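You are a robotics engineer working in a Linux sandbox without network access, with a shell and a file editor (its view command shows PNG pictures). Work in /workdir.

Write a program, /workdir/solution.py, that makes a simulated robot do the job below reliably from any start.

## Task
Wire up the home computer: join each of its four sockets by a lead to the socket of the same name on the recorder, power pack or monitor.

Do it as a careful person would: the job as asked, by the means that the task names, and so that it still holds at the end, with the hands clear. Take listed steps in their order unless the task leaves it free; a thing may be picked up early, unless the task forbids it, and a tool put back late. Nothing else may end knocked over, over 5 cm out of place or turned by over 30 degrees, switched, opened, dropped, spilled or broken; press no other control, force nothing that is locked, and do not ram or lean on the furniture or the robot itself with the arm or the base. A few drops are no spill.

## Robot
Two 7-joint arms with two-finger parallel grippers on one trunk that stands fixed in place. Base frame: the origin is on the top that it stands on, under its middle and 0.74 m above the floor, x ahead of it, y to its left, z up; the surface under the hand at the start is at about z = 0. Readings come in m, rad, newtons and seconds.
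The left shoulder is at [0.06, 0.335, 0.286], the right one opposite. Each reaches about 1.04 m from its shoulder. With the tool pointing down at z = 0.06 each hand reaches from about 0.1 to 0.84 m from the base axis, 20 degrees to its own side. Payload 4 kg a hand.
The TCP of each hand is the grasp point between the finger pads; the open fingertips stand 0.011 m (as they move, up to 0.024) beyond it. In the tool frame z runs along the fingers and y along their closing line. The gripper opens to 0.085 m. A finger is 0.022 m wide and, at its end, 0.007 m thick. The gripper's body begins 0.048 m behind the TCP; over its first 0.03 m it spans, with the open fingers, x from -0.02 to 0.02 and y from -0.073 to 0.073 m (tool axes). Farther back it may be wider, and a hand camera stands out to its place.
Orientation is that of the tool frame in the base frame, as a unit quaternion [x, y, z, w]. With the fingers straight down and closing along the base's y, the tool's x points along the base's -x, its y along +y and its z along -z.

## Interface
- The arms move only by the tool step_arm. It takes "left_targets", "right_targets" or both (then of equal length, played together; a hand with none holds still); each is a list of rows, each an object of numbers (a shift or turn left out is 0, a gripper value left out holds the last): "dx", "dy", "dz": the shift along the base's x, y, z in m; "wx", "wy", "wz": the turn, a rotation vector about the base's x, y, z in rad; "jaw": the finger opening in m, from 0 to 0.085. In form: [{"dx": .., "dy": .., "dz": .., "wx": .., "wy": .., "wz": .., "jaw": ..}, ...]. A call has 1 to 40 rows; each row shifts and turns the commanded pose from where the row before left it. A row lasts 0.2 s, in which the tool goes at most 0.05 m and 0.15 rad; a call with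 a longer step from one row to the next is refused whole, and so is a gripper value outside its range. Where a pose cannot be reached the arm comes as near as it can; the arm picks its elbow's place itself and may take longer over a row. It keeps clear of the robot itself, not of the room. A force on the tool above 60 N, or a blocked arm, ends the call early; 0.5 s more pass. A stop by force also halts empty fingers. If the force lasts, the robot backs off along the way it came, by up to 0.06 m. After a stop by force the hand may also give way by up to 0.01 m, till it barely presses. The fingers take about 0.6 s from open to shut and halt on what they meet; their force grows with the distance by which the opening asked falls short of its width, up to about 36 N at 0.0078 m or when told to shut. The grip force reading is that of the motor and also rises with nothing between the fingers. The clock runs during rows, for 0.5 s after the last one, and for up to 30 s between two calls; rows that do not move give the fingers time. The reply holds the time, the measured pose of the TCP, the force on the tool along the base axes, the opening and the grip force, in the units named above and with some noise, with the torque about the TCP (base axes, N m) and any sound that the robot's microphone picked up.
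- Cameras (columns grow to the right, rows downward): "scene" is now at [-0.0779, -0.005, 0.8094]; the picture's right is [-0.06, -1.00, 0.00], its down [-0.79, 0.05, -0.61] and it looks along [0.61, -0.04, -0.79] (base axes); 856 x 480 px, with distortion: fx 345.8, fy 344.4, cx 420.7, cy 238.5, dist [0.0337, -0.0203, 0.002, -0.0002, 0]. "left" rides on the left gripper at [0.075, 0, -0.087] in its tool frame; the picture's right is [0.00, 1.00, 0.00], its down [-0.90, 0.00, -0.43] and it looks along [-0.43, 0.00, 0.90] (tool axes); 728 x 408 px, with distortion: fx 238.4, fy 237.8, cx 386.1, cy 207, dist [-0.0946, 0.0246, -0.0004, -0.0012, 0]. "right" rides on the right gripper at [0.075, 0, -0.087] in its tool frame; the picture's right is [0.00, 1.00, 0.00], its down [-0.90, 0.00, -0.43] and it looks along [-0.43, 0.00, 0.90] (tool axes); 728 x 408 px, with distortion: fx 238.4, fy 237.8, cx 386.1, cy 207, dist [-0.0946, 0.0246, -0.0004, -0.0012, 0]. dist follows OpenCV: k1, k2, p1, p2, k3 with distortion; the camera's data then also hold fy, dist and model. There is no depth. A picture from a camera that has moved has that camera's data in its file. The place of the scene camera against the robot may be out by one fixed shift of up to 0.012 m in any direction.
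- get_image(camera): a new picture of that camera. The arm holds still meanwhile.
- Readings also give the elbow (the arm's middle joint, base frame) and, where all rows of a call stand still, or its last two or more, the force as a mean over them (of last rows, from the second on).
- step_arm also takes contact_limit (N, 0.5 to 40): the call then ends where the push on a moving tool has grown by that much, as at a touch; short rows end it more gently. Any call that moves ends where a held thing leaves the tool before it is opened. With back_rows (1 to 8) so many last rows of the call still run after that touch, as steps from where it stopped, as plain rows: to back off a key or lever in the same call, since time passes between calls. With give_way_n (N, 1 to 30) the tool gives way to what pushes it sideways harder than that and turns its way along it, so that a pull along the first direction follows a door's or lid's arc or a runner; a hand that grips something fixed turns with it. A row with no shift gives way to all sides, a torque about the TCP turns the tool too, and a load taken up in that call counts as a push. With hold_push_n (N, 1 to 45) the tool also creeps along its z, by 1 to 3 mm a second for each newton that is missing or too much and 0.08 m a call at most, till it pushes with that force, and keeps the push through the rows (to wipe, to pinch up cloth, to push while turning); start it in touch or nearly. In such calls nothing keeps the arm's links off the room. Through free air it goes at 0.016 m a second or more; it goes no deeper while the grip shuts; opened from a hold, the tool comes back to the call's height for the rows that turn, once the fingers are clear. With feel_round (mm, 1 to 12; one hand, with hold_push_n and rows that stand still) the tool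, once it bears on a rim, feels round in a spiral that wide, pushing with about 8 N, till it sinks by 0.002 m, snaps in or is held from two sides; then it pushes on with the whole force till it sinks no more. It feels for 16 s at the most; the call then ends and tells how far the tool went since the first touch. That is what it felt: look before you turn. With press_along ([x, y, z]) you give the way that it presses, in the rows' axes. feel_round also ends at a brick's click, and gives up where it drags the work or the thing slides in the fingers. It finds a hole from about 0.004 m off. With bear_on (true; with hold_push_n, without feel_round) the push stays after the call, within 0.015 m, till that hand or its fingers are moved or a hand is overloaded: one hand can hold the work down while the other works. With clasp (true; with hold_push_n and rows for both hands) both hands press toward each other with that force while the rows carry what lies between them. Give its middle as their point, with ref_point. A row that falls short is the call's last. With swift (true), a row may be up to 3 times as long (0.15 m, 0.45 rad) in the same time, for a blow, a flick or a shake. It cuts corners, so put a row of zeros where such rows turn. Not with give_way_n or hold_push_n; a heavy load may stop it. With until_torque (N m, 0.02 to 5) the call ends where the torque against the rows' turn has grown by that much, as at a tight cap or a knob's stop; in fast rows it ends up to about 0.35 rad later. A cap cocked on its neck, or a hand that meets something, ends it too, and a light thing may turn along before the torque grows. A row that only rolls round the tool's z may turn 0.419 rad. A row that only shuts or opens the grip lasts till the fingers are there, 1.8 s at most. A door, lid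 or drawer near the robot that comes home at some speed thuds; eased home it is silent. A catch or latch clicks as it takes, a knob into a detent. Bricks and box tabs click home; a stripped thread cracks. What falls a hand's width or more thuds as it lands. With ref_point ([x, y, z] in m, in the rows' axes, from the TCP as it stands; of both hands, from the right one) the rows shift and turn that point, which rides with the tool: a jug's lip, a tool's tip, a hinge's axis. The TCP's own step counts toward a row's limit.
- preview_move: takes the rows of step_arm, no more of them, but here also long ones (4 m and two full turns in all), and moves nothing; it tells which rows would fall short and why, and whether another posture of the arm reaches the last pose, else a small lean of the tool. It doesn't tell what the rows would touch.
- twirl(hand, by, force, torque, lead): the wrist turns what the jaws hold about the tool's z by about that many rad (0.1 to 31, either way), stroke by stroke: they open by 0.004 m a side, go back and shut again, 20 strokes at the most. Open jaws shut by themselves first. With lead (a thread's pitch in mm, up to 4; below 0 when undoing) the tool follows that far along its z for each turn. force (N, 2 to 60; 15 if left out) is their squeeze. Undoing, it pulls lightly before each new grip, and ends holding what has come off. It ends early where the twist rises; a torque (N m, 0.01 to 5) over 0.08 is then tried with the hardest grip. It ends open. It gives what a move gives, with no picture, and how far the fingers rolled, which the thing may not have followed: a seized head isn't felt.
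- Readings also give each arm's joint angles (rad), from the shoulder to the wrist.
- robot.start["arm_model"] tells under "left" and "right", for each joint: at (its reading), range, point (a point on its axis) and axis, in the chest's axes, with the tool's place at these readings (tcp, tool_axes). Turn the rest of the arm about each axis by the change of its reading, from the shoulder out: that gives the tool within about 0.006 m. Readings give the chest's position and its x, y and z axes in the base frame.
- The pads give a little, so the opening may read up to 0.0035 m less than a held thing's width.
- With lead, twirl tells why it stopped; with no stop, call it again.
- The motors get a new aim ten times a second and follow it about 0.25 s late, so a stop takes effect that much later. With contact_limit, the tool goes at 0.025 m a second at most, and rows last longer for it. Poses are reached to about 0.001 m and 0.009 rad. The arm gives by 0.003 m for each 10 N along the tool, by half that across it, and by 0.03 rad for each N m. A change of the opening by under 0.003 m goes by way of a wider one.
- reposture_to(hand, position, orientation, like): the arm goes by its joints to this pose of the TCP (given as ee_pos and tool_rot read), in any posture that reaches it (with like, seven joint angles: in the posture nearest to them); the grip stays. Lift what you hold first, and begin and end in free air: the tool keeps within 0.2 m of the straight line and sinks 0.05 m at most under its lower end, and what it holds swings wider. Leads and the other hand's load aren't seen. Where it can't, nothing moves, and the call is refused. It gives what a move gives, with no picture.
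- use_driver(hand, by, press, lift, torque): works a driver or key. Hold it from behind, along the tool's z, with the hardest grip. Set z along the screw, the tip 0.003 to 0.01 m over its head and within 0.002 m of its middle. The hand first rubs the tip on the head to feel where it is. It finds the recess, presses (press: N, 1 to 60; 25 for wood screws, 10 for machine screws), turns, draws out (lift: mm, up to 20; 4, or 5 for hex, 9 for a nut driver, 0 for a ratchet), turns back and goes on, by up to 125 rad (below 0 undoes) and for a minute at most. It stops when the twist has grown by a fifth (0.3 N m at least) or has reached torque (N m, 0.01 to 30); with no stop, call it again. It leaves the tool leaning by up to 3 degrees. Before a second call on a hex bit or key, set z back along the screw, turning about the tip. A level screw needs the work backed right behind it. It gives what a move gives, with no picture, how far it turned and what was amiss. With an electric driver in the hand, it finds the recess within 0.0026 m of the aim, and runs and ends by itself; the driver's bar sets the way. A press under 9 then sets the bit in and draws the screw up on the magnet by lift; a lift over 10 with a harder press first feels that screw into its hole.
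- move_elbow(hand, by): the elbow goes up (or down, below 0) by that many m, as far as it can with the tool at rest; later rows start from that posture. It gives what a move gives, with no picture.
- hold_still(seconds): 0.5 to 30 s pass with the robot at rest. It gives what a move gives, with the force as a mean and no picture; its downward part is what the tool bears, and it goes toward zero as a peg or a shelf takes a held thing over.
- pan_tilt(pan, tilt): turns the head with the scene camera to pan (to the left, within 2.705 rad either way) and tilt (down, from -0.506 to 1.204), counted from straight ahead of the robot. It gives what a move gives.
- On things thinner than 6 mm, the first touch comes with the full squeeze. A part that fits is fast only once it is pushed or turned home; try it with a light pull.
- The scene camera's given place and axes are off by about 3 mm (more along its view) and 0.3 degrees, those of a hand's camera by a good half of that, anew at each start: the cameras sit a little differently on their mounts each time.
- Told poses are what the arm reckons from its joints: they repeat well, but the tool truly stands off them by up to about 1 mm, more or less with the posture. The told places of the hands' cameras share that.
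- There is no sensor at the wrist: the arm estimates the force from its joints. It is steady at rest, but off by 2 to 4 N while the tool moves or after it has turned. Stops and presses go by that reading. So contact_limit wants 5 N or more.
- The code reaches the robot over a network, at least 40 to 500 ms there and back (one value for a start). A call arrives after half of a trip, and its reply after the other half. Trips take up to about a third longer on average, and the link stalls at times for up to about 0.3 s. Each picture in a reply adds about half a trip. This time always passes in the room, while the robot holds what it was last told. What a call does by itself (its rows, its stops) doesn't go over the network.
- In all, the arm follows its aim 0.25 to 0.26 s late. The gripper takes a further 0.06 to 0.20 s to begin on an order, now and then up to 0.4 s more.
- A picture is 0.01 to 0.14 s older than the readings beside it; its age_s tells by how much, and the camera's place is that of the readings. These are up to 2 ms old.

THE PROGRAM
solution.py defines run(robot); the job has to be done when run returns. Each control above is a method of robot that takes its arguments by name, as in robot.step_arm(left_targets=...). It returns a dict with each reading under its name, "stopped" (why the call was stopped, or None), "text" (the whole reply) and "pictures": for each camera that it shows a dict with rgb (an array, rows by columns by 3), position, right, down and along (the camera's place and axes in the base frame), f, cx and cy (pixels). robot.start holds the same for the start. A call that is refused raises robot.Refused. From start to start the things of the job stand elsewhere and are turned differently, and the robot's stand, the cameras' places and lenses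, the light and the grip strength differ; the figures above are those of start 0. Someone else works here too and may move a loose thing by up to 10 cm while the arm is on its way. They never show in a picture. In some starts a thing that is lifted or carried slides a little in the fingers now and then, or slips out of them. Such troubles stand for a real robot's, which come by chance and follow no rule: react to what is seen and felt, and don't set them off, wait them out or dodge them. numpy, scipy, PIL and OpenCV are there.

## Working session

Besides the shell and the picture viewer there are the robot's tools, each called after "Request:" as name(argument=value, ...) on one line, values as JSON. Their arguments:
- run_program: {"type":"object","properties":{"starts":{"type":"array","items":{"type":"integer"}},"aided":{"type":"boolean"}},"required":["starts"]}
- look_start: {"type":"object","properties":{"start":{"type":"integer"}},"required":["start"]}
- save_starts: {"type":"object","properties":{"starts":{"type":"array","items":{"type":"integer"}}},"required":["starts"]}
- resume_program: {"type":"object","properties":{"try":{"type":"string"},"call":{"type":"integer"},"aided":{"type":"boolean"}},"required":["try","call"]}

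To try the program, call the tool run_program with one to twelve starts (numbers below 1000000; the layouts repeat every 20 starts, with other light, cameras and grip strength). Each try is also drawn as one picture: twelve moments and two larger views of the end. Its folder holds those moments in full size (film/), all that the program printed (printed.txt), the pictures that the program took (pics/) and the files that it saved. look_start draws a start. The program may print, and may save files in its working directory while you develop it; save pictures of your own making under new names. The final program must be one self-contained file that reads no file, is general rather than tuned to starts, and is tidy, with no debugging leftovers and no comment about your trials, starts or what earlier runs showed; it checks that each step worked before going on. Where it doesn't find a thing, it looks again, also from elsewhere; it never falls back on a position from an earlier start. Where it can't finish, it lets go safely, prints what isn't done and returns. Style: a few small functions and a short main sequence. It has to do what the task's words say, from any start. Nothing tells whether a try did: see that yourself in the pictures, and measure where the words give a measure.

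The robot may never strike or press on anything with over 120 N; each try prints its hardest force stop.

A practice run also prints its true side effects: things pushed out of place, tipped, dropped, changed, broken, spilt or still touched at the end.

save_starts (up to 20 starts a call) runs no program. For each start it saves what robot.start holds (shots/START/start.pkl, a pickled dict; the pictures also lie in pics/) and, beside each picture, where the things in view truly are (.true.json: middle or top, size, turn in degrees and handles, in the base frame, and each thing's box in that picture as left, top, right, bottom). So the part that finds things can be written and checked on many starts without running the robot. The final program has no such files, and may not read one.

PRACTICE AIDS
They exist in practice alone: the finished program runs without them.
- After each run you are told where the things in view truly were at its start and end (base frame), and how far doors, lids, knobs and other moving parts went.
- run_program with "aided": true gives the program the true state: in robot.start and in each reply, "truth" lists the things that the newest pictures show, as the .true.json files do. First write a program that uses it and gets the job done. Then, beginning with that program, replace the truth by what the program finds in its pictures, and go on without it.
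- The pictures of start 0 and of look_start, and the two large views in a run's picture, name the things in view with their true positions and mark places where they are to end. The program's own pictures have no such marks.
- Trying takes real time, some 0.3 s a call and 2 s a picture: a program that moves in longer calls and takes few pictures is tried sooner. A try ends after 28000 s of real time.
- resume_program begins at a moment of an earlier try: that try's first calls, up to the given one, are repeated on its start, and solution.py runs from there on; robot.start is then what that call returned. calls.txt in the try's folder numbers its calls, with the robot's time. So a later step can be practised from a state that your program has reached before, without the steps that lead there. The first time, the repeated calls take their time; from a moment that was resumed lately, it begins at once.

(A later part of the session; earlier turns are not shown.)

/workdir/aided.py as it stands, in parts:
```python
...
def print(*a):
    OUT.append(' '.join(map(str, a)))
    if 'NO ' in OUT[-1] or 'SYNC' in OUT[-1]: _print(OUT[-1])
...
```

Request:
resume_program(try="033_start84359", call=203, aided=true)

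```text
start 84359: the program ran to its end; ended at 356 s after 17 calls; force stops 0; side effects: none; picture: runs/050_start84359/film.png
truly, at the start (base frame, m): white lead middle [0.595, -0.259, 0.002]; white plug middle [0.49, -0.121, 0.006], turned 81.0 degrees; white plug middle [0.453, -0.358, 0.006], turned 81.0 degrees; grey lead middle [0.574, -0.271, 0.003]; grey plug middle [0.503, -0.184, 0.006], turned 74.0 degrees; grey plug middle [0.468, -0.309, 0.006], turned 74.0 degrees; blue lead middle [0.6, 0.118, 0.002]; blue plug middle [0.517, -0.02, 0.006], turned 98.0 degrees; blue plug middle [0.484, 0.228, 0.006], turned 98.0 degrees; yellow lead middle [0.657, 0.123, -0.009]; yellow plug middle [0.542, -0.084, 0.006], turned 96.0 degrees; yellow plug middle [0.503, 0.307, 0.006], turned 94.0 degrees; power resistor middle [0.448, -0.515, 0.115], turned 98.0 degrees; data recorder middle [0.295, -0.297, 0.033], turned 90.0 degrees; power pack middle [0.32, 0.173, 0.031], turned 89.0 degrees; home computer middle [0.307, -0.045, 0.032], turned 89.0 degrees
truly, at the end (base frame, m): white lead middle [0.558, -0.212, 0.007]; white plug middle [0.419, -0.087, 0.032], turned 90.0 degrees; white plug middle [0.453, -0.358, 0.006], turned 100.0 degrees; grey lead middle [0.53, -0.208, 0.011]; grey plug middle [0.419, -0.147, 0.032], turned 90.0 degrees; grey plug middle [0.467, -0.305, 0.006], turned 107.0 degrees; blue lead middle [0.545, 0.079, 0.014]; blue plug middle [0.421, 0.003, 0.032], turned 90.0 degrees; blue plug middle [0.447, 0.17, 0.032], turned 89.0 degrees; yellow lead middle [0.616, 0.157, 0.006]; yellow plug middle [0.421, 0.063, 0.032], turned 89.0 degrees; yellow plug middle [0.504, 0.307, 0.006], turned 93.0 degrees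; home computer middle [0.294, -0.042, 0.032], turned 90.0 degrees; data recorder middle [0.295, -0.297, 0.033], turned 90.0 degrees; test monitor middle [0.303, 0.326, 0.095], turned 90.0 degrees; power pack middle [0.319, 0.173, 0.031], turned 89.0 degrees
```

Request:
resume_program(try="031_start53", call=327, aided=true)

```text
start 53: the program ran to its end; ended at 537 s after 16 calls; force stops 0; side effects: none; picture: runs/051_start53/film.png
truly, at the start (base frame, m): white lead middle [0.615, -0.24, 0.003]; white plug middle [0.491, -0.124, 0.006], turned 89.0 degrees; white plug middle [0.488, -0.363, 0.006], turned 94.0 degrees; grey lead middle [0.618, -0.26, 0.003]; grey plug middle [0.535, -0.184, 0.006], turned 83.0 degrees; grey plug middle [0.519, -0.313, 0.006], turned 84.0 degrees; blue lead middle [0.617, 0.134, 0.002]; blue plug middle [0.485, 0.043, 0.006], turned 73.0 degrees; blue plug middle [0.556, 0.282, 0.006], turned 73.0 degrees; yellow lead middle [0.648, 0.15, 0.0]; yellow plug middle [0.485, -0.024, 0.006], turned 81.0 degrees; yellow plug middle [0.546, 0.366, 0.006], turned 81.0 degrees; power pack middle [0.356, 0.169, 0.031], turned 92.0 degrees; test monitor middle [0.307, 0.341, 0.095], turned 83.0 degrees; power resistor middle [0.448, -0.515, 0.115], turned 98.0 degrees; home computer middle [0.31, -0.044, 0.032], turned 88.0 degrees
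truly, at the end (base frame, m): white lead middle [0.543, -0.209, 0.012]; white plug middle [0.419, -0.084, 0.032], turned 90.0 degrees; white plug middle [0.421, -0.328, 0.032], turned 91.0 degrees; grey lead middle [0.512, -0.206, 0.019]; grey plug middle [0.421, -0.144, 0.032], turned 90.0 degrees; grey plug middle [0.42, -0.268, 0.032], turned 91.0 degrees; blue lead middle [0.55, 0.084, 0.014]; blue plug middle [0.422, 0.006, 0.032], turned 88.0 degrees; blue plug middle [0.46, 0.173, 0.032], turned 93.0 degrees; yellow lead middle [0.581, 0.168, 0.01]; yellow plug middle [0.422, 0.066, 0.031], turned 88.0 degrees; yellow plug middle [0.432, 0.325, 0.032], turned 82.0 degrees; power pack middle [0.332, 0.168, 0.031], turned 92.0 degrees; home computer middle [0.294, -0.038, 0.032], turned 90.0 degrees; power resistor middle [0.448, -0.515, 0.115], turned 98.0 degrees; fuse middle [0.45, -0.585, 0.113], turned -175.0 degrees
```

```bash
cd /workdir; for d in $(ls -d runs/* | tail -4); do echo; echo $d; grep -v "picture .* _run/_tr $" $d/out.txt | sed 's/ E \[.*//; s/ w=[0-9.]*//; s/ t=[0-9.]*//; s/  */ /g' | cut -c1-150; done
```

```text
runs/048_start84353
TRUTH start blue plug [0.469, 0.173, 0.032] 92.0 90 [('power pack', [0.328, 0.167, 0.031]), ('home computer', [0.31, -0.044, 0.032])]
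 2 l push_home/shift at=[0.4683 0.1731 0.0516] cmd=[-2.5 -0.1 0. ] short=[-0.5 -0.1 0.5] F=[0.3, 1.5, 0.1] 
 3 l push_home/shift at=[0.4665 0.173 0.0518] cmd=[-2.5 -0.1 0. ] short=[-0.7 0. -0.2] F=[0.8, 0.5, -1.3] 
 4 l push_home/shift at=[0.4644 0.1727 0.0519] cmd=[-2.5 -0.1 0. ] short=[-0.4 0.2 -0.1] F=[2.9, -0.5, -3.0] 
 5 l push_home/shift at=[0.463 0.1727 0.0521] cmd=[-2.5 -0.1 0. ] short=[-1.1 -0.1 -0.2] F=[4.9, 0.1, -3.3] 
 6 l bear_down/shift at=[0.463 0.1728 0.052 ] cmd=[ 0. 0. -2.7] short=[ 0. -0.1 -2.6] F=[4.9, -0.8, 0.3] 
 7 l push_home/shift at=[0.4553 0.1725 0.0521] cmd=[-11.3 -0.3 0. ] short=[-3.6 -0. -0.1] F=[10.7, 1.4, 0.4] ['heard: snap'] 
 8 l push_home/shift at=[0.4556 0.1724 0.0518] cmd=[6.3 0.2 0. ] short=[6. 0.3 0.3] F=[1.7, -0.4, 3.9] 
 9 l push_home/shift at=[0.4557 0.1725 0.0514] cmd=[3.3 0.1 0. ] short=[ 3.2 -0. 0.4] F=[-4.8, -0.8, 5.9] 
 10 l push_home/shift at=[0.4556 0.1725 0.0515] cmd=[-3. -0.1 0. ] short=[-2.9 -0.1 -0.1] F=[-0.8, -1.7, 3.2] 
## push_home Socket(POWER [0.4703 0.1731] 1.6 open)
 11 l let_go/set_jaw at=[0.4555 0.1726 0.0515] cmd=[0 0 0] short=[ 0.1 -0.1 0. ] F=[-0.1, -0.1, -1.8] 
 12 l let_go/shift at=[0.4568 0.1731 0.0895] cmd=[ 0.2 0.1 40. ] short=[-1.1 -0.4 2. ] F=[0.8, 1.0, -1.6] 
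TRUTH end blue plug [0.454, 0.172, 0.032] 92.0 91 [('power pack', [0.327, 0.167, 0.031]), ('home computer', [0.31, -0.044, 0.032])]

runs/049_start84353
TRUTH start blue plug [0.498, 0.174, 0.034] 92.0 94 [('power pack', [0.356, 0.169, 0.031]), ('home computer', [0.31, -0.044, 0.032])]
 2 l push_home/shift at=[0.4963 0.1746 0.0533] cmd=[-2.5 -0.1 0. ] short=[-0.3 -0.5 -0.2] F=[1.0, 1.4, -1.5] 
 3 l push_home/shift at=[0.4941 0.1737 0.0527] cmd=[-2.5 -0.1 0. ] short=[-0.3 0.8 0.6] F=[2.1, 2.5, -1.1] 
 4 l push_home/shift at=[0.4929 0.1738 0.0537] cmd=[-2.5 -0.1 0. ] short=[-1.3 -0.2 -1. ] F=[5.5, 0.6, -2.6] 
 5 l push_home/shift at=[0.4927 0.1738 0.0538] cmd=[-2.5 -0.1 0. ] short=[-2.3 -0.1 -0.1] F=[8.6, 1.0, -4.0] 
 6 l bear_down/shift at=[0.4924 0.1739 0.0532] cmd=[ 0. 0. -2.7] short=[ 0.3 -0.1 -2.1] F=[8.1, 1.1, -0.5] 
 7 l push_home/shift at=[0.4818 0.174 0.0496] cmd=[-10.1 -0.4 0. ] short=[ 0.5 -0.5 3.6] F=[8.2, 1.7, -4.7] 
 8 l push_home/shift at=[0.4819 0.1739 0.0493] cmd=[3.4 0.1 0. ] short=[3.3 0.2 0.3] F=[2.8, 3.1, -3.1] 
 9 l bear_down/shift at=[0.4821 0.1739 0.0492] cmd=[ 0. 0. -2.7] short=[-0.2 0. -2.6] F=[-0.1, 2.5, 0.7] 
 10 l push_home/shift at=[0.4753 0.1733 0.0498] cmd=[-13.7 -0.6 0. ] short=[-6.9 0. -0.6] F=[9.1, 3.0, 0.2] ['heard: snap'] 
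 11 l push_home/shift at=[0.4755 0.1733 0.0494] cmd=[7.2 0.3 0. ] short=[7. 0.3 0.4] F=[1.3, 1.3, 2.1] 
 12 l push_home/shift at=[0.4755 0.1732 0.0491] cmd=[3.2 0.1 0. ] short=[3.2 0.2 0.3] F=[-4.0, 2.1, 3.5] 
 13 l push_home/shift at=[0.4754 0.1732 0.0493] cmd=[-3. -0.1 0. ] short=[-2.9 -0.1 -0.2] F=[0.1, 1.2, 1.9] 
## push_home Socket(POWER [0.4985 0.1742] 2.4 open)
 14 l let_go/set_jaw at=[0.4754 0.1732 0.0492] cmd=[0 0 0] short=[0. 0. 0.1] F=[1.7, 0.2, -0.8] 
 15 l let_go/shift at=[0.4764 0.1734 0.0877] cmd=[ 0.2 -0.2 40. ] short=[-0.8 -0.4 1.5] F=[0.6, -0.4, -2.5] 
TRUTH end blue plug [0.475, 0.173, 0.031] 92.0 93 [('power pack', [0.347, 0.168, 0.031]), ('home computer', [0.31, -0.044, 0.032])]

runs/050_start84359
TRUTH start grey plug [0.442, -0.145, 0.032] 90.0 90 [('home computer', [0.294, -0.042, 0.032]), ('data recorder', [0.295, -0.297, 0.033]), ('power pa
 2 r push_home/shift at=[ 0.4401 -0.1453 0.0525] cmd=[-2.5 0. 0. ] short=[-0.5 0.2 0.5] F=[0.1, 0.6, -0.4] 
 3 r push_home/shift at=[ 0.4377 -0.1454 0.0522] cmd=[-2.5 0. 0. ] short=[-0.1 0.1 0.3] F=[0.6, 0.7, -0.1] 
 4 r push_home/shift at=[ 0.4352 -0.1452 0.0528] cmd=[-2.5 0. 0. ] short=[ 0. -0.2 -0.6] F=[-0.1, 1.1, 0.0] 
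 5 r push_home/shift at=[ 0.4327 -0.1455 0.0525] cmd=[-2.5 0. 0. ] short=[0. 0.3 0.3] F=[0.2, 0.2, -0.9] 
 6 r push_home/shift at=[ 0.4321 -0.1457 0.0528] cmd=[-2.5 0. 0. ] short=[-1.9 0.2 -0.3] F=[2.1, -0.7, -0.1] 
 7 r bear_down/shift at=[ 0.432 -0.1456 0.0528] cmd=[ 0. 0. -1.4] short=[ 0.1 -0.1 -1.4] F=[3.2, -1.1, 2.0] 
 8 r push_home/shift at=[ 0.424 -0.1465 0.0528] cmd=[-11.6 0. 0. ] short=[-3.6 0.9 0. ] F=[9.5, -2.2, 1.0] 
 9 r push_home/shift at=[ 0.4243 -0.1464 0.0524] cmd=[ 6. -0. 0.] short=[ 5.7 -0.1 0.4] F=[0.9, -3.1, 4.6] 
 10 r bear_down/shift at=[ 0.4243 -0.1464 0.0524] cmd=[0. 0. 0.] short=[0. 0. 0.] F=[0.9, -2.6, 4.6] 
 11 r push_home/shift at=[ 0.4192 -0.1469 0.0531] cmd=[-13.7 0. 0. ] short=[-8.6 0.5 -0.7] F=[14.2, -2.2, -0.1] ['heard: snap'] 
 12 r push_home/shift at=[ 0.4196 -0.1467 0.0526] cmd=[ 8.9 -0. 0. ] short=[ 8.5 -0.2 0.5] F=[1.6, -4.5, 4.2] 
 13 r push_home/shift at=[ 0.4199 -0.1466 0.0526] cmd=[ 3.4 -0. 0. ] short=[ 3.1 -0.1 0. ] F=[-2.7, -4.0, 2.7] 
 14 r push_home/shift at=[ 0.4198 -0.1467 0.0527] cmd=[-3. 0. 0.] short=[-2.9 0.1 -0.1] F=[-1.0, -1.3, 0.9] 
## push_home Socket(MIC [ 0.4421 -0.1451] -0.1 open)
 15 r let_go/set_jaw at=[ 0.4198 -0.1466 0.0527] cmd=[0 0 0] short=[ 0. -0.1 0. ] F=[-0.5, 1.5, -0.9] 
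 16 r let_go/shift at=[ 0.4205 -0.1457 0.0914] cmd=[ 0.2 0.1 40. ] short=[-0.5 -0.8 1.3] F=[-0.4, 2.7, -1.0] 
TRUTH end grey plug [0.419, -0.147, 0.032] 90.0 90 [('home computer', [0.294, -0.042, 0.032]), ('data recorder', [0.295, -0.297, 0.033]), ('power pack

runs/051_start53
TRUTH start yellow plug [0.442, 0.063, 0.033] 88.0 93 [('power pack', [0.332, 0.168, 0.031]), ('home computer', [0.298, -0.039, 0.032])]
 2 l push_home/shift at=[0.4398 0.0623 0.0519] cmd=[-2.5 0.1 0. ] short=[ 0.1 0.2 -0.4] F=[0.6, -0.7, -1.0] 
 3 l push_home/shift at=[0.4374 0.0626 0.052 ] cmd=[-2.5 0.1 0. ] short=[-0.1 -0.2 -0.1] F=[1.3, -0.7, -0.1] 
 4 l push_home/shift at=[0.437 0.0626 0.0521] cmd=[-2.5 0.1 0. ] short=[-2.1 0.1 -0.1] F=[3.5, 0.0, -0.3] 
 5 l push_home/shift at=[0.437 0.0624 0.0522] cmd=[-2.5 0.1 0. ] short=[-2.5 0.3 -0.1] F=[8.0, 0.1, -2.0] 
 6 l bear_down/shift at=[0.435 0.0629 0.0499] cmd=[ 0. 0. -2.3] short=[ 2. -0.5 0.1] F=[3.8, -0.1, -2.7] 
 7 l push_home/shift at=[0.4265 0.0646 0.0501] cmd=[-11.4 0.3 0. ] short=[-2.9 -1.4 -0.2] F=[7.8, 1.3, -1.1] 
 8 l push_home/shift at=[0.4264 0.0645 0.0497] cmd=[ 5.5 -0.2 0. ] short=[ 5.6 -0.1 0.4] F=[1.6, 2.1, -0.3] 
 9 l bear_down/shift at=[0.4264 0.0645 0.0497] cmd=[ 0. 0. -1.5] short=[ 0. 0. -1.5] F=[1.0, 3.3, 3.9] 
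 10 l push_home/shift at=[0.4219 0.0659 0.0502] cmd=[-14.1 0.4 0. ] short=[-9.6 -1. -0.5] F=[14.0, 2.7, -1.0] ['heard: snap'] 
 11 l push_home/shift at=[0.4221 0.0654 0.0497] cmd=[ 9.5 -0.3 0. ] short=[9.3 0.2 0.5] F=[1.3, 4.3, 2.9] 
 12 l push_home/shift at=[0.4223 0.0654 0.0495] cmd=[ 3.2 -0.1 0. ] short=[ 3. -0.1 0.2] F=[-3.8, 4.8, 5.2] 
 13 l push_home/shift at=[0.4222 0.0654 0.0497] cmd=[-3. 0.1 0. ] short=[-2.9 0.1 -0.2] F=[-0.6, 4.4, 4.2] 
## push_home Socket(VIDEO [0.4424 0.0624] -1.7 open)
 14 l let_go/set_jaw at=[0.4222 0.0654 0.0497] cmd=[0 0 0] short=[0. 0. 0.] F=[0.1, -1.2, -1.1] 
 15 l let_go/shift at=[0.4226 0.0626 0.0878] cmd=[ 0.2 -0.2 40. ] short=[-0.2 2.6 1.9] F=[-0.6, 0.1, -1.1] 
TRUTH end yellow plug [0.422, 0.066, 0.031] 88.0 92 [('power pack', [0.332, 0.168, 0.031]), ('home computer', [0.294, -0.038, 0.032])]
```

```bash
cd /workdir; sed -n '/^def has_snapped/,/^def plug_in/p' main.py; awk 'length>120' main.py; grep -n -i -E "truth|debug|todo|start [0-9]|open\(|pickle" main.py; cp main.py main_v9.py; cp main.py solution.py; md5sum solution.py; python3 -c "import solution; print('ok')"
```

```text
def has_snapped(arm):
    """Whether a plug was heard snapping in, and not popping out since."""
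    return arm.heard.rfind('snap') > arm.heard.rfind('pop')


def bear_down(arm):
    """Lowers the plug till it weighs on the socket with about 3 N: a light device then slides less readily."""
    missing = 3 - arm.reply[arm.side + '_contact_force'][2]
    arm.shift(-np.clip(0.45 * missing, 0, 2.7) * MM * UP)


def push_home(arm, socket):
    """Feels the pin into the hole, pushes briskly till it snaps, and tries it with a light pull."""
    normal = heading(socket.yaw)
    aim = arm.at @ normal

    def drive(to, step):
        nonlocal aim
        arm.shift((to - aim) * normal, step)
        aim = to
        return arm.at @ normal
    for _ in range(12):
        if drive(aim - 2.5 * MM, 1.3 * MM) - aim > 2.2 * MM:
            break
    touch = arm.at @ normal
    for _ in range(5):
        bear_down(arm)
        pushed = drive(arm.at @ normal - 14 * MM, 0.02)
        eased = drive(pushed, 0.004)
        if has_snapped(arm):
            drive(eased + 3 * MM, 1.5 * MM)
            drive(eased, 0.004)
        if has_snapped(arm):
            return
        if touch - eased > LEADS[socket.name].pin + 0.008:  # the device is giving way, not the socket
            break
    raise Setback(f'the plug has not gone home in the {socket.name} socket')


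def plug_in(arm, plug, socket):
62c64507b36a9316d4aa5b85c5e7e54b  solution.py
ok
```

Request:
run_program(starts=[92770,92771,92772,92773,92774,92775,92776,92777,92778,92779])

```text
start 92770: the program ran to its end; ended at 441 s after 282 calls; force stops 0; side effects: none; picture: runs/052_start92770/film.png
truly, at the start (base frame, m): white lead middle [0.64, -0.21, 0.002]; white plug middle [0.482, -0.139, 0.006], turned 110.0 degrees; white plug middle [0.563, -0.365, 0.006], turned 110.0 degrees; grey lead middle [0.558, -0.231, 0.003]; grey plug middle [0.452, -0.193, 0.006], turned 105.0 degrees; grey plug middle [0.486, -0.318, 0.006], turned 105.0 degrees; blue lead middle [0.622, 0.135, 0.002]; blue plug middle [0.544, -0.005, 0.006], turned 100.0 degrees; blue plug middle [0.502, 0.241, 0.006], turned 100.0 degrees; yellow lead middle [0.654, 0.119, -0.002]; yellow plug middle [0.482, -0.046, 0.006], turned 78.0 degrees; yellow plug middle [0.565, 0.339, 0.006], turned 78.0 degrees; power pack middle [0.324, 0.161, 0.031], turned 87.0 degrees; data recorder middle [0.297, -0.305, 0.033], turned 93.0 degrees; home computer middle [0.295, -0.052, 0.032], turned 90.0 degrees; test monitor middle [0.299, 0.317, 0.095], turned 89.0 degrees
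truly, at the end (base frame, m): white lead middle [0.547, -0.208, 0.012]; white plug middle [0.42, -0.097, 0.032], turned 90.0 degrees; white plug middle [0.423, -0.329, 0.032], turned 93.0 degrees; grey lead middle [0.512, -0.212, 0.018]; grey plug middle [0.419, -0.157, 0.032], turned 90.0 degrees; grey plug middle [0.421, -0.27, 0.032], turned 92.0 degrees; blue lead middle [0.547, 0.064, 0.014]; blue plug middle [0.421, -0.007, 0.032], turned 90.0 degrees; blue plug middle [0.451, 0.154, 0.032], turned 87.0 degrees; yellow lead middle [0.576, 0.167, 0.011]; yellow plug middle [0.421, 0.053, 0.032], turned 90.0 degrees; yellow plug middle [0.426, 0.315, 0.032], turned 89.0 degrees; power resistor middle [0.448, -0.515, 0.115], turned 98.0 degrees; test monitor middle [0.299, 0.317, 0.095], turned 89.0 degrees; fuse middle [0.45, -0.585, 0.113], turned -175.0 degrees; data recorder middle [0.297, -0.305, 0.033], turned 93.0 degrees
All four leads are plugged in.

start 92771: the program ran to its end; ended at 561 s after 332 calls; force stops 0; side effects: none; picture: runs/052_start92771/film.png
truly, at the start (base frame, m): white lead middle [0.614, -0.221, 0.003]; white plug middle [0.459, -0.139, 0.006], turned 106.0 degrees; white plug middle [0.526, -0.369, 0.006], turned 108.0 degrees; grey lead middle [0.632, -0.191, 0.003]; grey plug middle [0.573, -0.098, 0.006], turned 69.0 degrees; grey plug middle [0.519, -0.216, 0.006], turned 71.0 degrees; blue lead middle [0.601, 0.138, 0.002]; blue plug middle [0.471, 0.025, 0.006], turned 88.0 degrees; blue plug middle [0.529, 0.26, 0.006], turned 92.0 degrees; yellow lead middle [0.639, 0.153, 0.001]; yellow plug middle [0.478, -0.022, 0.006], turned 86.0 degrees; yellow plug middle [0.516, 0.371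, 0.006], turned 75.0 degrees; power pack middle [0.311, 0.164, 0.031], turned 92.0 degrees; power resistor middle [0.448, -0.515, 0.115], turned 98.0 degrees; data recorder middle [0.295, -0.297, 0.033], turned 90.0 degrees; home computer middle [0.295, -0.052, 0.032], turned 90.0 degrees
truly, at the end (base frame, m): white lead middle [0.532, -0.207, 0.013]; white plug middle [0.419, -0.097, 0.032], turned 90.0 degrees; white plug middle [0.419, -0.327, 0.032], turned 90.0 degrees; grey lead middle [0.512, -0.218, 0.017]; grey plug middle [0.42, -0.157, 0.032], turned 90.0 degrees; grey plug middle [0.419, -0.267, 0.032], turned 90.0 degrees; blue lead middle [0.538, 0.082, 0.015]; blue plug middle [0.422, -0.007, 0.033], turned 90.0 degrees; blue plug middle [0.435, 0.168, 0.031], turned 92.0 degrees; yellow lead middle [0.578, 0.176, 0.01]; yellow plug middle [0.421, 0.053, 0.032], turned 90.0 degrees; yellow plug middle [0.433, 0.337, 0.032], turned 89.0 degrees; power resistor middle [0.448, -0.515, 0.115], turned 98.0 degrees; test monitor middle [0.306, 0.34, 0.095], turned 89.0 degrees; fuse middle [0.45, -0.585, 0.113], turned -175.0 degrees; data recorder middle [0.294, -0.297, 0.033], turned 90.0 degrees
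All four leads are plugged in.

start 92772: the program ran to its end; ended at 555 s after 339 calls; force stops 0; side effects: none; picture: runs/052_start92772/film.png
truly, at the start (base frame, m): white lead middle [0.616, -0.236, 0.002]; white plug middle [0.485, -0.123, 0.006], turned 93.0 degrees; white plug middle [0.497, -0.362, 0.006], turned 93.0 degrees; grey lead middle [0.666, -0.169, 0.004]; grey plug middle [0.585, -0.092, 0.006], turned 82.0 degrees; grey plug middle [0.566, -0.221, 0.006], turned 82.0 degrees; blue lead middle [0.574, 0.175, 0.002]; blue plug middle [0.485, 0.041, 0.006], turned 95.0 degrees; blue plug middle [0.461, 0.29, 0.006], turned 95.0 degrees; yellow lead middle [0.632, 0.165, 0.002]; yellow plug middle [0.5, -0.034, 0.006], turned 91.0 degrees; yellow plug middle [0.495, 0.361, 0.006], turned 91.0 degrees; power pack middle [0.295, 0.165, 0.031], turned 90.0 degrees; home computer middle [0.301, -0.049, 0.032], turned 92.0 degrees; test monitor middle [0.3, 0.318, 0.095], turned 87.0 degrees; data recorder middle [0.301, -0.297, 0.033], turned 91.0 degrees
truly, at the end (base frame, m): white lead middle [0.551, -0.208, 0.012]; white plug middle [0.425, -0.09, 0.032], turned 92.0 degrees; white plug middle [0.427, -0.324, 0.032], turned 91.0 degrees; grey lead middle [0.518, -0.213, 0.016]; grey plug middle [0.428, -0.15, 0.032], turned 92.0 degrees; grey plug middle [0.425, -0.264, 0.032], turned 91.0 degrees; blue lead middle [0.535, 0.085, 0.014]; blue plug middle [0.425, 0.0, 0.032], turned 91.0 degrees; blue plug middle [0.421, 0.165, 0.032], turned 90.0 degrees; yellow lead middle [0.581, 0.172, 0.01]; yellow plug middle [0.424, 0.059, 0.032], turned 91.0 degrees; yellow plug middle [0.427, 0.312, 0.032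], turned 87.0 degrees; power resistor middle [0.448, -0.515, 0.115], turned 98.0 degrees; test monitor middle [0.3, 0.318, 0.095], turned 87.0 degrees; fuse middle [0.45, -0.585, 0.113], turned -175.0 degrees; data recorder middle [0.301, -0.297, 0.033], turned 91.0 degrees
All four leads are plugged in.

start 92773: the program ran to its end; ended at 477 s after 308 calls; force stops 0; side effects: none; picture: runs/052_start92773/film.png
truly, at the start (base frame, m): white lead middle [0.615, -0.24, 0.003]; white plug middle [0.491, -0.124, 0.006], turned 89.0 degrees; white plug middle [0.488, -0.363, 0.006], turned 94.0 degrees; grey lead middle [0.618, -0.26, 0.003]; grey plug middle [0.535, -0.184, 0.006], turned 83.0 degrees; grey plug middle [0.519, -0.313, 0.006], turned 84.0 degrees; blue lead middle [0.617, 0.134, 0.002]; blue plug middle [0.485, 0.043, 0.006], turned 73.0 degrees; blue plug middle [0.556, 0.282, 0.006], turned 73.0 degrees; yellow lead middle [0.648, 0.15, 0.0]; yellow plug middle [0.485, -0.024, 0.006], turned 81.0 degrees; yellow plug middle [0.546, 0.366, 0.006], turned 81.0 degrees; power pack middle [0.356, 0.169, 0.031], turned 92.0 degrees; power resistor middle [0.448, -0.515, 0.115], turned 98.0 degrees; data recorder middle [0.31, -0.298, 0.033], turned 90.0 degrees; test monitor middle [0.307, 0.341, 0.095], turned 83.0 degrees
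truly, at the end (base frame, m): white lead middle [0.555, -0.214, 0.012]; white plug middle [0.431, -0.091, 0.032], turned 89.0 degrees; white plug middle [0.43, -0.326, 0.032], turned 91.0 degrees; grey lead middle [0.521, -0.21, 0.018]; grey plug middle [0.429, -0.151, 0.032], turned 89.0 degrees; grey plug middle [0.43, -0.267, 0.032], turned 90.0 degrees; blue lead middle [0.568, 0.08, 0.014]; blue plug middle [0.436, -0.001, 0.032], turned 88.0 degrees; blue plug middle [0.483, 0.174, 0.032], turned 92.0 degrees; yellow lead middle [0.587, 0.167, 0.01]; yellow plug middle [0.437, 0.058, 0.031], turned 88.0 degrees; yellow plug middle [0.433, 0.324, 0.032], turned 83.0 degrees; power resistor middle [0.448, -0.515, 0.115], turned 98.0 degrees; test monitor middle [0.307, 0.341, 0.095], turned 83.0 degrees; fuse middle [0.45, -0.585, 0.113], turned -175.0 degrees; power pack middle [0.356, 0.169, 0.031], turned 92.0 degrees
All four leads are plugged in.

start 92774: the program ran to its end; ended at 665 s after 346 calls; force stops 0; side effects: none; picture: runs/052_start92774/film.png
truly, at the start (base frame, m): white lead middle [0.629, -0.279, 0.002]; white plug middle [0.516, -0.147, 0.006], turned 85.0 degrees; white plug middle [0.493, -0.386, 0.006], turned 84.0 degrees; grey lead middle [0.571, -0.258, 0.003]; grey plug middle [0.469, -0.209, 0.006], turned 100.0 degrees; grey plug middle [0.491, -0.338, 0.006], turned 100.0 degrees; blue lead middle [0.581, 0.088, 0.002]; blue plug middle [0.46, -0.018, 0.006], turned 80.0 degrees; blue plug middle [0.503, 0.228, 0.006], turned 80.0 degrees; yellow lead middle [0.652, 0.098, 0.0]; yellow plug middle [0.501, -0.087, 0.006], turned 85.0 degrees; yellow plug middle [0.535, 0.306, 0.006],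 turned 85.0 degrees; power resistor middle [0.448, -0.515, 0.115], turned 98.0 degrees; power pack middle [0.302, 0.155, 0.031], turned 88.0 degrees; data recorder middle [0.313, -0.31, 0.033], turned 92.0 degrees; home computer middle [0.295, -0.052, 0.032], turned 90.0 degrees
truly, at the end (base frame, m): white lead middle [0.542, -0.225, 0.016]; white plug middle [0.419, -0.097, 0.032], turned 90.0 degrees; white plug middle [0.42, -0.341, 0.032], turned 90.0 degrees; grey lead middle [0.51, -0.219, 0.019]; grey plug middle [0.419, -0.157, 0.032], turned 90.0 degrees; grey plug middle [0.419, -0.281, 0.032], turned 90.0 degrees; blue lead middle [0.538, 0.069, 0.014]; blue plug middle [0.421, -0.007, 0.032], turned 90.0 degrees; blue plug middle [0.429, 0.15, 0.032], turned 88.0 degrees; yellow lead middle [0.58, 0.164, 0.01]; yellow plug middle [0.421, 0.052, 0.032], turned 89.0 degrees; yellow plug middle [0.433, 0.313, 0.032], turned 87.0 degrees; power resistor middle [0.448, -0.515, 0.115], turned 98.0 degrees; test monitor middle [0.306, 0.319, 0.095], turned 87.0 degrees; fuse middle [0.45, -0.585, 0.113], turned -175.0 degrees; data recorder middle [0.294, -0.311, 0.033], turned 90.0 degrees
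Looking again: the plug has not gone home in the EAR socket.
All four leads are plugged in.

start 92775: the program ran to its end; ended at 430 s after 287 calls; force stops 0; side effects: none; picture: runs/052_start92775/film.png
truly, at the start (base frame, m): white lead middle [0.588, -0.226, 0.002]; white plug middle [0.468, -0.1, 0.006], turned 87.0 degrees; white plug middle [0.457, -0.34, 0.006], turned 87.0 degrees; grey lead middle [0.573, -0.189, 0.003]; grey plug middle [0.464, -0.16, 0.006], turned 111.0 degrees; grey plug middle [0.51, -0.282, 0.006], turned 111.0 degrees; blue lead middle [0.602, 0.104, 0.002]; blue plug middle [0.481, -0.001, 0.006], turned 80.0 degrees; blue plug middle [0.524, 0.245, 0.006], turned 80.0 degrees; yellow lead middle [0.645, 0.122, 0.001]; yellow plug middle [0.482, -0.053, 0.006], turned 81.0 degrees; yellow plug middle [0.543, 0.338, 0.006], turned 81.0 degrees; power resistor middle [0.448, -0.515, 0.115], turned 98.0 degrees; power pack middle [0.303, 0.165, 0.031], turned 92.0 degrees; data recorder middle [0.295, -0.297, 0.033], turned 90.0 degrees; test monitor middle [0.309, 0.328, 0.095], turned 86.0 degrees
truly, at the end (base frame, m): white lead middle [0.544, -0.215, 0.012]; white plug middle [0.419, -0.097, 0.032], turned 90.0 degrees; white plug middle [0.419, -0.327, 0.032], turned 90.0 degrees; grey lead middle [0.511, -0.212, 0.018]; grey plug middle [0.419, -0.157, 0.032], turned 90.0 degrees; grey plug middle [0.419, -0.267, 0.032], turned 90.0 degrees; blue lead middle [0.535, 0.082, 0.014]; blue plug middle [0.421, -0.007, 0.032], turned 90.0 degrees; blue plug middle [0.43, 0.168, 0.032], turned 92.0 degrees; yellow lead middle [0.581, 0.164, 0.01]; yellow plug middle [0.421, 0.053,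 0.032], turned 90.0 degrees; yellow plug middle [0.436, 0.32, 0.032], turned 86.0 degrees; power resistor middle [0.448, -0.515, 0.115], turned 98.0 degrees; test monitor middle [0.309, 0.328, 0.095], turned 86.0 degrees; fuse middle [0.45, -0.585, 0.113], turned -175.0 degrees; data recorder middle [0.294, -0.297, 0.033], turned 90.0 degrees
All four leads are plugged in.

start 92776: the program ran to its end; ended at 437 s after 287 calls; force stops 0; side effects: none; picture: runs/052_start92776/film.png
truly, at the start (base frame, m): white lead middle [0.629, -0.237, 0.002]; white plug middle [0.487, -0.138, 0.006], turned 99.0 degrees; white plug middle [0.524, -0.375, 0.006], turned 99.0 degrees; grey lead middle [0.601, -0.225, 0.003]; grey plug middle [0.491, -0.201, 0.006], turned 112.0 degrees; grey plug middle [0.541, -0.321, 0.006], turned 112.0 degrees; blue lead middle [0.616, 0.121, 0.002]; blue plug middle [0.511, -0.001, 0.006], turned 88.0 degrees; blue plug middle [0.52, 0.249, 0.006], turned 88.0 degrees; yellow lead middle [0.622, 0.148, 0.002]; yellow plug middle [0.497, -0.055, 0.006], turned 93.0 degrees; yellow plug middle [0.479, 0.339, 0.006], turned 93.0 degrees; power pack middle [0.295, 0.165, 0.031], turned 90.0 degrees; test monitor middle [0.306, 0.336, 0.095], turned 90.0 degrees; power resistor middle [0.448, -0.515, 0.115], turned 98.0 degrees; data recorder middle [0.295, -0.297, 0.033], turned 90.0 degrees
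truly, at the end (base frame, m): white lead middle [0.55, -0.212, 0.012]; white plug middle [0.432, -0.093, 0.032], turned 94.0 degrees; white plug middle [0.419, -0.327, 0.032], turned 90.0 degrees; grey lead middle [0.519, -0.211, 0.019]; grey plug middle [0.435, -0.153, 0.032], turned 94.0 degrees; grey plug middle [0.419, -0.267, 0.032], turned 90.0 degrees; blue lead middle [0.536, 0.086, 0.014]; blue plug middle [0.427, -0.004, 0.032], turned 93.0 degrees; blue plug middle [0.422, 0.165, 0.032], turned 90.0 degrees; yellow lead middle [0.582, 0.185, 0.011]; yellow plug middle [0.423, 0.056, 0.032], turned 93.0 degrees; yellow plug middle [0.433, 0.336, 0.032], turned 90.0 degrees; power resistor middle [0.448, -0.515, 0.115], turned 98.0 degrees; test monitor middle [0.306, 0.336, 0.095], turned 90.0 degrees; fuse middle [0.45, -0.585, 0.113], turned -175.0 degrees; data recorder middle [0.294, -0.297, 0.033], turned 90.0 degrees
All four leads are plugged in.

start 92777: the program ran to its end; ended at 454 s after 287 calls; force stops 0; side effects: none; picture: runs/052_start92777/film.png
truly, at the start (base frame, m): white lead middle [0.631, -0.249, 0.002]; white plug middle [0.516, -0.119, 0.006], turned 85.0 degrees; white plug middle [0.496, -0.358, 0.006], turned 85.0 degrees; grey lead middle [0.595, -0.28, 0.003]; grey plug middle [0.541, -0.181, 0.006], turned 64.0 degrees; grey plug middle [0.483, -0.297, 0.006], turned 64.0 degrees; blue lead middle [0.614, 0.14, 0.002]; blue plug middle [0.514, 0.014, 0.006], turned 90.0 degrees; blue plug middle [0.513, 0.264, 0.006], turned 90.0 degrees; yellow lead middle [0.614, 0.169, 0.002]; yellow plug middle [0.484, -0.031, 0.006], turned 91.0 degrees; yellow plug middle [0.475, 0.364, 0.006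], turned 91.0 degrees; power resistor middle [0.448, -0.515, 0.115], turned 98.0 degrees; data recorder middle [0.295, -0.297, 0.033], turned 90.0 degrees; power pack middle [0.305, 0.164, 0.031], turned 92.0 degrees; fuse middle [0.45, -0.585, 0.113], turned -175.0 degrees
truly, at the end (base frame, m): white lead middle [0.552, -0.216, 0.012]; white plug middle [0.436, -0.094, 0.032], turned 91.0 degrees; white plug middle [0.419, -0.327, 0.032], turned 90.0 degrees; grey lead middle [0.52, -0.214, 0.018]; grey plug middle [0.437, -0.154, 0.032], turned 91.0 degrees; grey plug middle [0.419, -0.267, 0.032], turned 90.0 degrees; blue lead middle [0.546, 0.085, 0.014]; blue plug middle [0.438, -0.004, 0.032], turned 90.0 degrees; blue plug middle [0.432, 0.167, 0.032], turned 91.0 degrees; yellow lead middle [0.588, 0.183, 0.01]; yellow plug middle [0.437, 0.056, 0.032], turned 90.0 degrees; yellow plug middle [0.433, 0.32, 0.032], turned 87.0 degrees; power resistor middle [0.448, -0.515, 0.115], turned 98.0 degrees; test monitor middle [0.306, 0.327, 0.095], turned 87.0 degrees; fuse middle [0.45, -0.585, 0.113], turned -175.0 degrees; data recorder middle [0.294, -0.297, 0.033], turned 90.0 degrees
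All four leads are plugged in.

start 92778: the program ran to its end; ended at 494 s after 285 calls; force stops 0; side effects: none; picture: runs/052_start92778/film.png
truly, at the start (base frame, m): white lead middle [0.578, -0.326, 0.002]; white plug middle [0.453, -0.206, 0.006], turned 90.0 degrees; white plug middle [0.452, -0.446, 0.006], turned 90.0 degrees; grey lead middle [0.548, -0.342, 0.003]; grey plug middle [0.48, -0.253, 0.006], turned 73.0 degrees; grey plug middle [0.441, -0.377, 0.006], turned 73.0 degrees; blue lead middle [0.531, 0.059, 0.002]; blue plug middle [0.443, -0.075, 0.006], turned 96.0 degrees; blue plug middle [0.418, 0.174, 0.006], turned 96.0 degrees; yellow lead middle [0.612, 0.003, -0.004]; yellow plug middle [0.426, -0.146, 0.006], turned 73.0 degrees; yellow plug middle [0.542, 0.231, 0.006], turned 74.0 degrees; data recorder middle [0.258, -0.389, 0.033], turned 93.0 degrees; power resistor middle [0.398, -0.615, 0.115], turned 98.0 degrees; home computer middle [0.245, -0.152, 0.032], turned 90.0 degrees; fuse middle [0.4, -0.685, 0.113], turned -175.0 degrees
truly, at the end (base frame, m): white lead middle [0.504, -0.304, 0.012]; white plug middle [0.37, -0.197, 0.032], turned 90.0 degrees; white plug middle [0.385, -0.413, 0.032], turned 93.0 degrees; grey lead middle [0.468, -0.301, 0.017]; grey plug middle [0.37, -0.257, 0.032], turned 90.0 degrees; grey plug middle [0.382, -0.354, 0.032], turned 93.0 degrees; blue lead middle [0.488, -0.02, 0.013]; blue plug middle [0.371, -0.107, 0.032], turned 90.0 degrees; blue plug middle [0.385, 0.07, 0.032], turned 93.0 degrees; yellow lead middle [0.529, 0.068, 0.01]; yellow plug middle [0.371, -0.047, 0.032], turned 91.0 degrees; yellow plug middle [0.381, 0.217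, 0.032], turned 90.0 degrees; test monitor middle [0.254, 0.217, 0.095], turned 90.0 degrees; power resistor middle [0.398, -0.615, 0.115], turned 98.0 degrees; data recorder middle [0.258, -0.39, 0.033], turned 93.0 degrees; home computer middle [0.244, -0.152, 0.032], turned 90.0 degrees
All four leads are plugged in.

start 92779: the program ran to its end; ended at 483 s after 289 calls; force stops 0; side effects: none; picture: runs/052_start92779/film.png
truly, at the start (base frame, m): white lead middle [0.595, -0.259, 0.002]; white plug middle [0.49, -0.121, 0.006], turned 81.0 degrees; white plug middle [0.453, -0.358, 0.006], turned 81.0 degrees; grey lead middle [0.574, -0.271, 0.003]; grey plug middle [0.503, -0.184, 0.006], turned 74.0 degrees; grey plug middle [0.468, -0.309, 0.006], turned 74.0 degrees; blue lead middle [0.6, 0.118, 0.002]; blue plug middle [0.517, -0.02, 0.006], turned 98.0 degrees; blue plug middle [0.484, 0.228, 0.006], turned 98.0 degrees; yellow lead middle [0.657, 0.123, -0.009]; yellow plug middle [0.542, -0.084, 0.006], turned 96.0 degrees; yellow plug middle [0.503, 0.307, 0.006], turned 94.0 degrees; power pack middle [0.32, 0.173, 0.031], turned 89.0 degrees; power resistor middle [0.448, -0.515, 0.115], turned 98.0 degrees; test monitor middle [0.303, 0.326, 0.095], turned 90.0 degrees; data recorder middle [0.295, -0.297, 0.033], turned 90.0 degrees
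truly, at the end (base frame, m): white lead middle [0.548, -0.214, 0.012]; white plug middle [0.427, -0.092, 0.032], turned 89.0 degrees; white plug middle [0.42, -0.327, 0.032], turned 90.0 degrees; grey lead middle [0.515, -0.211, 0.02]; grey plug middle [0.426, -0.152, 0.032], turned 90.0 degrees; grey plug middle [0.419, -0.267, 0.032], turned 90.0 degrees; blue lead middle [0.55, 0.079, 0.014]; blue plug middle [0.431, -0.003, 0.032], turned 88.0 degrees; blue plug middle [0.447, 0.17, 0.032], turned 89.0 degrees; yellow lead middle [0.585, 0.177, 0.011]; yellow plug middle [0.432, 0.057, 0.032], turned 89.0 degrees; yellow plug middle [0.43, 0.327, 0.032], turned 90.0 degrees; power resistor middle [0.448, -0.515, 0.115], turned 98.0 degrees; test monitor middle [0.303, 0.326, 0.095], turned 90.0 degrees; fuse middle [0.45, -0.585, 0.113], turned -175.0 degrees; data recorder middle [0.294, -0.297, 0.033], turned 90.0 degrees
All four leads are plugged in.
```

```bash
cd /workdir && md5sum solution.py main.py main_v9.py && wc -l solution.py && ls runs | tail -5
```

```text
62c64507b36a9316d4aa5b85c5e7e54b  solution.py
62c64507b36a9316d4aa5b85c5e7e54b  main.py
62c64507b36a9316d4aa5b85c5e7e54b  main_v9.py
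732 solution.py
052_start92775
052_start92776
052_start92777
052_start92778
052_start92779
```

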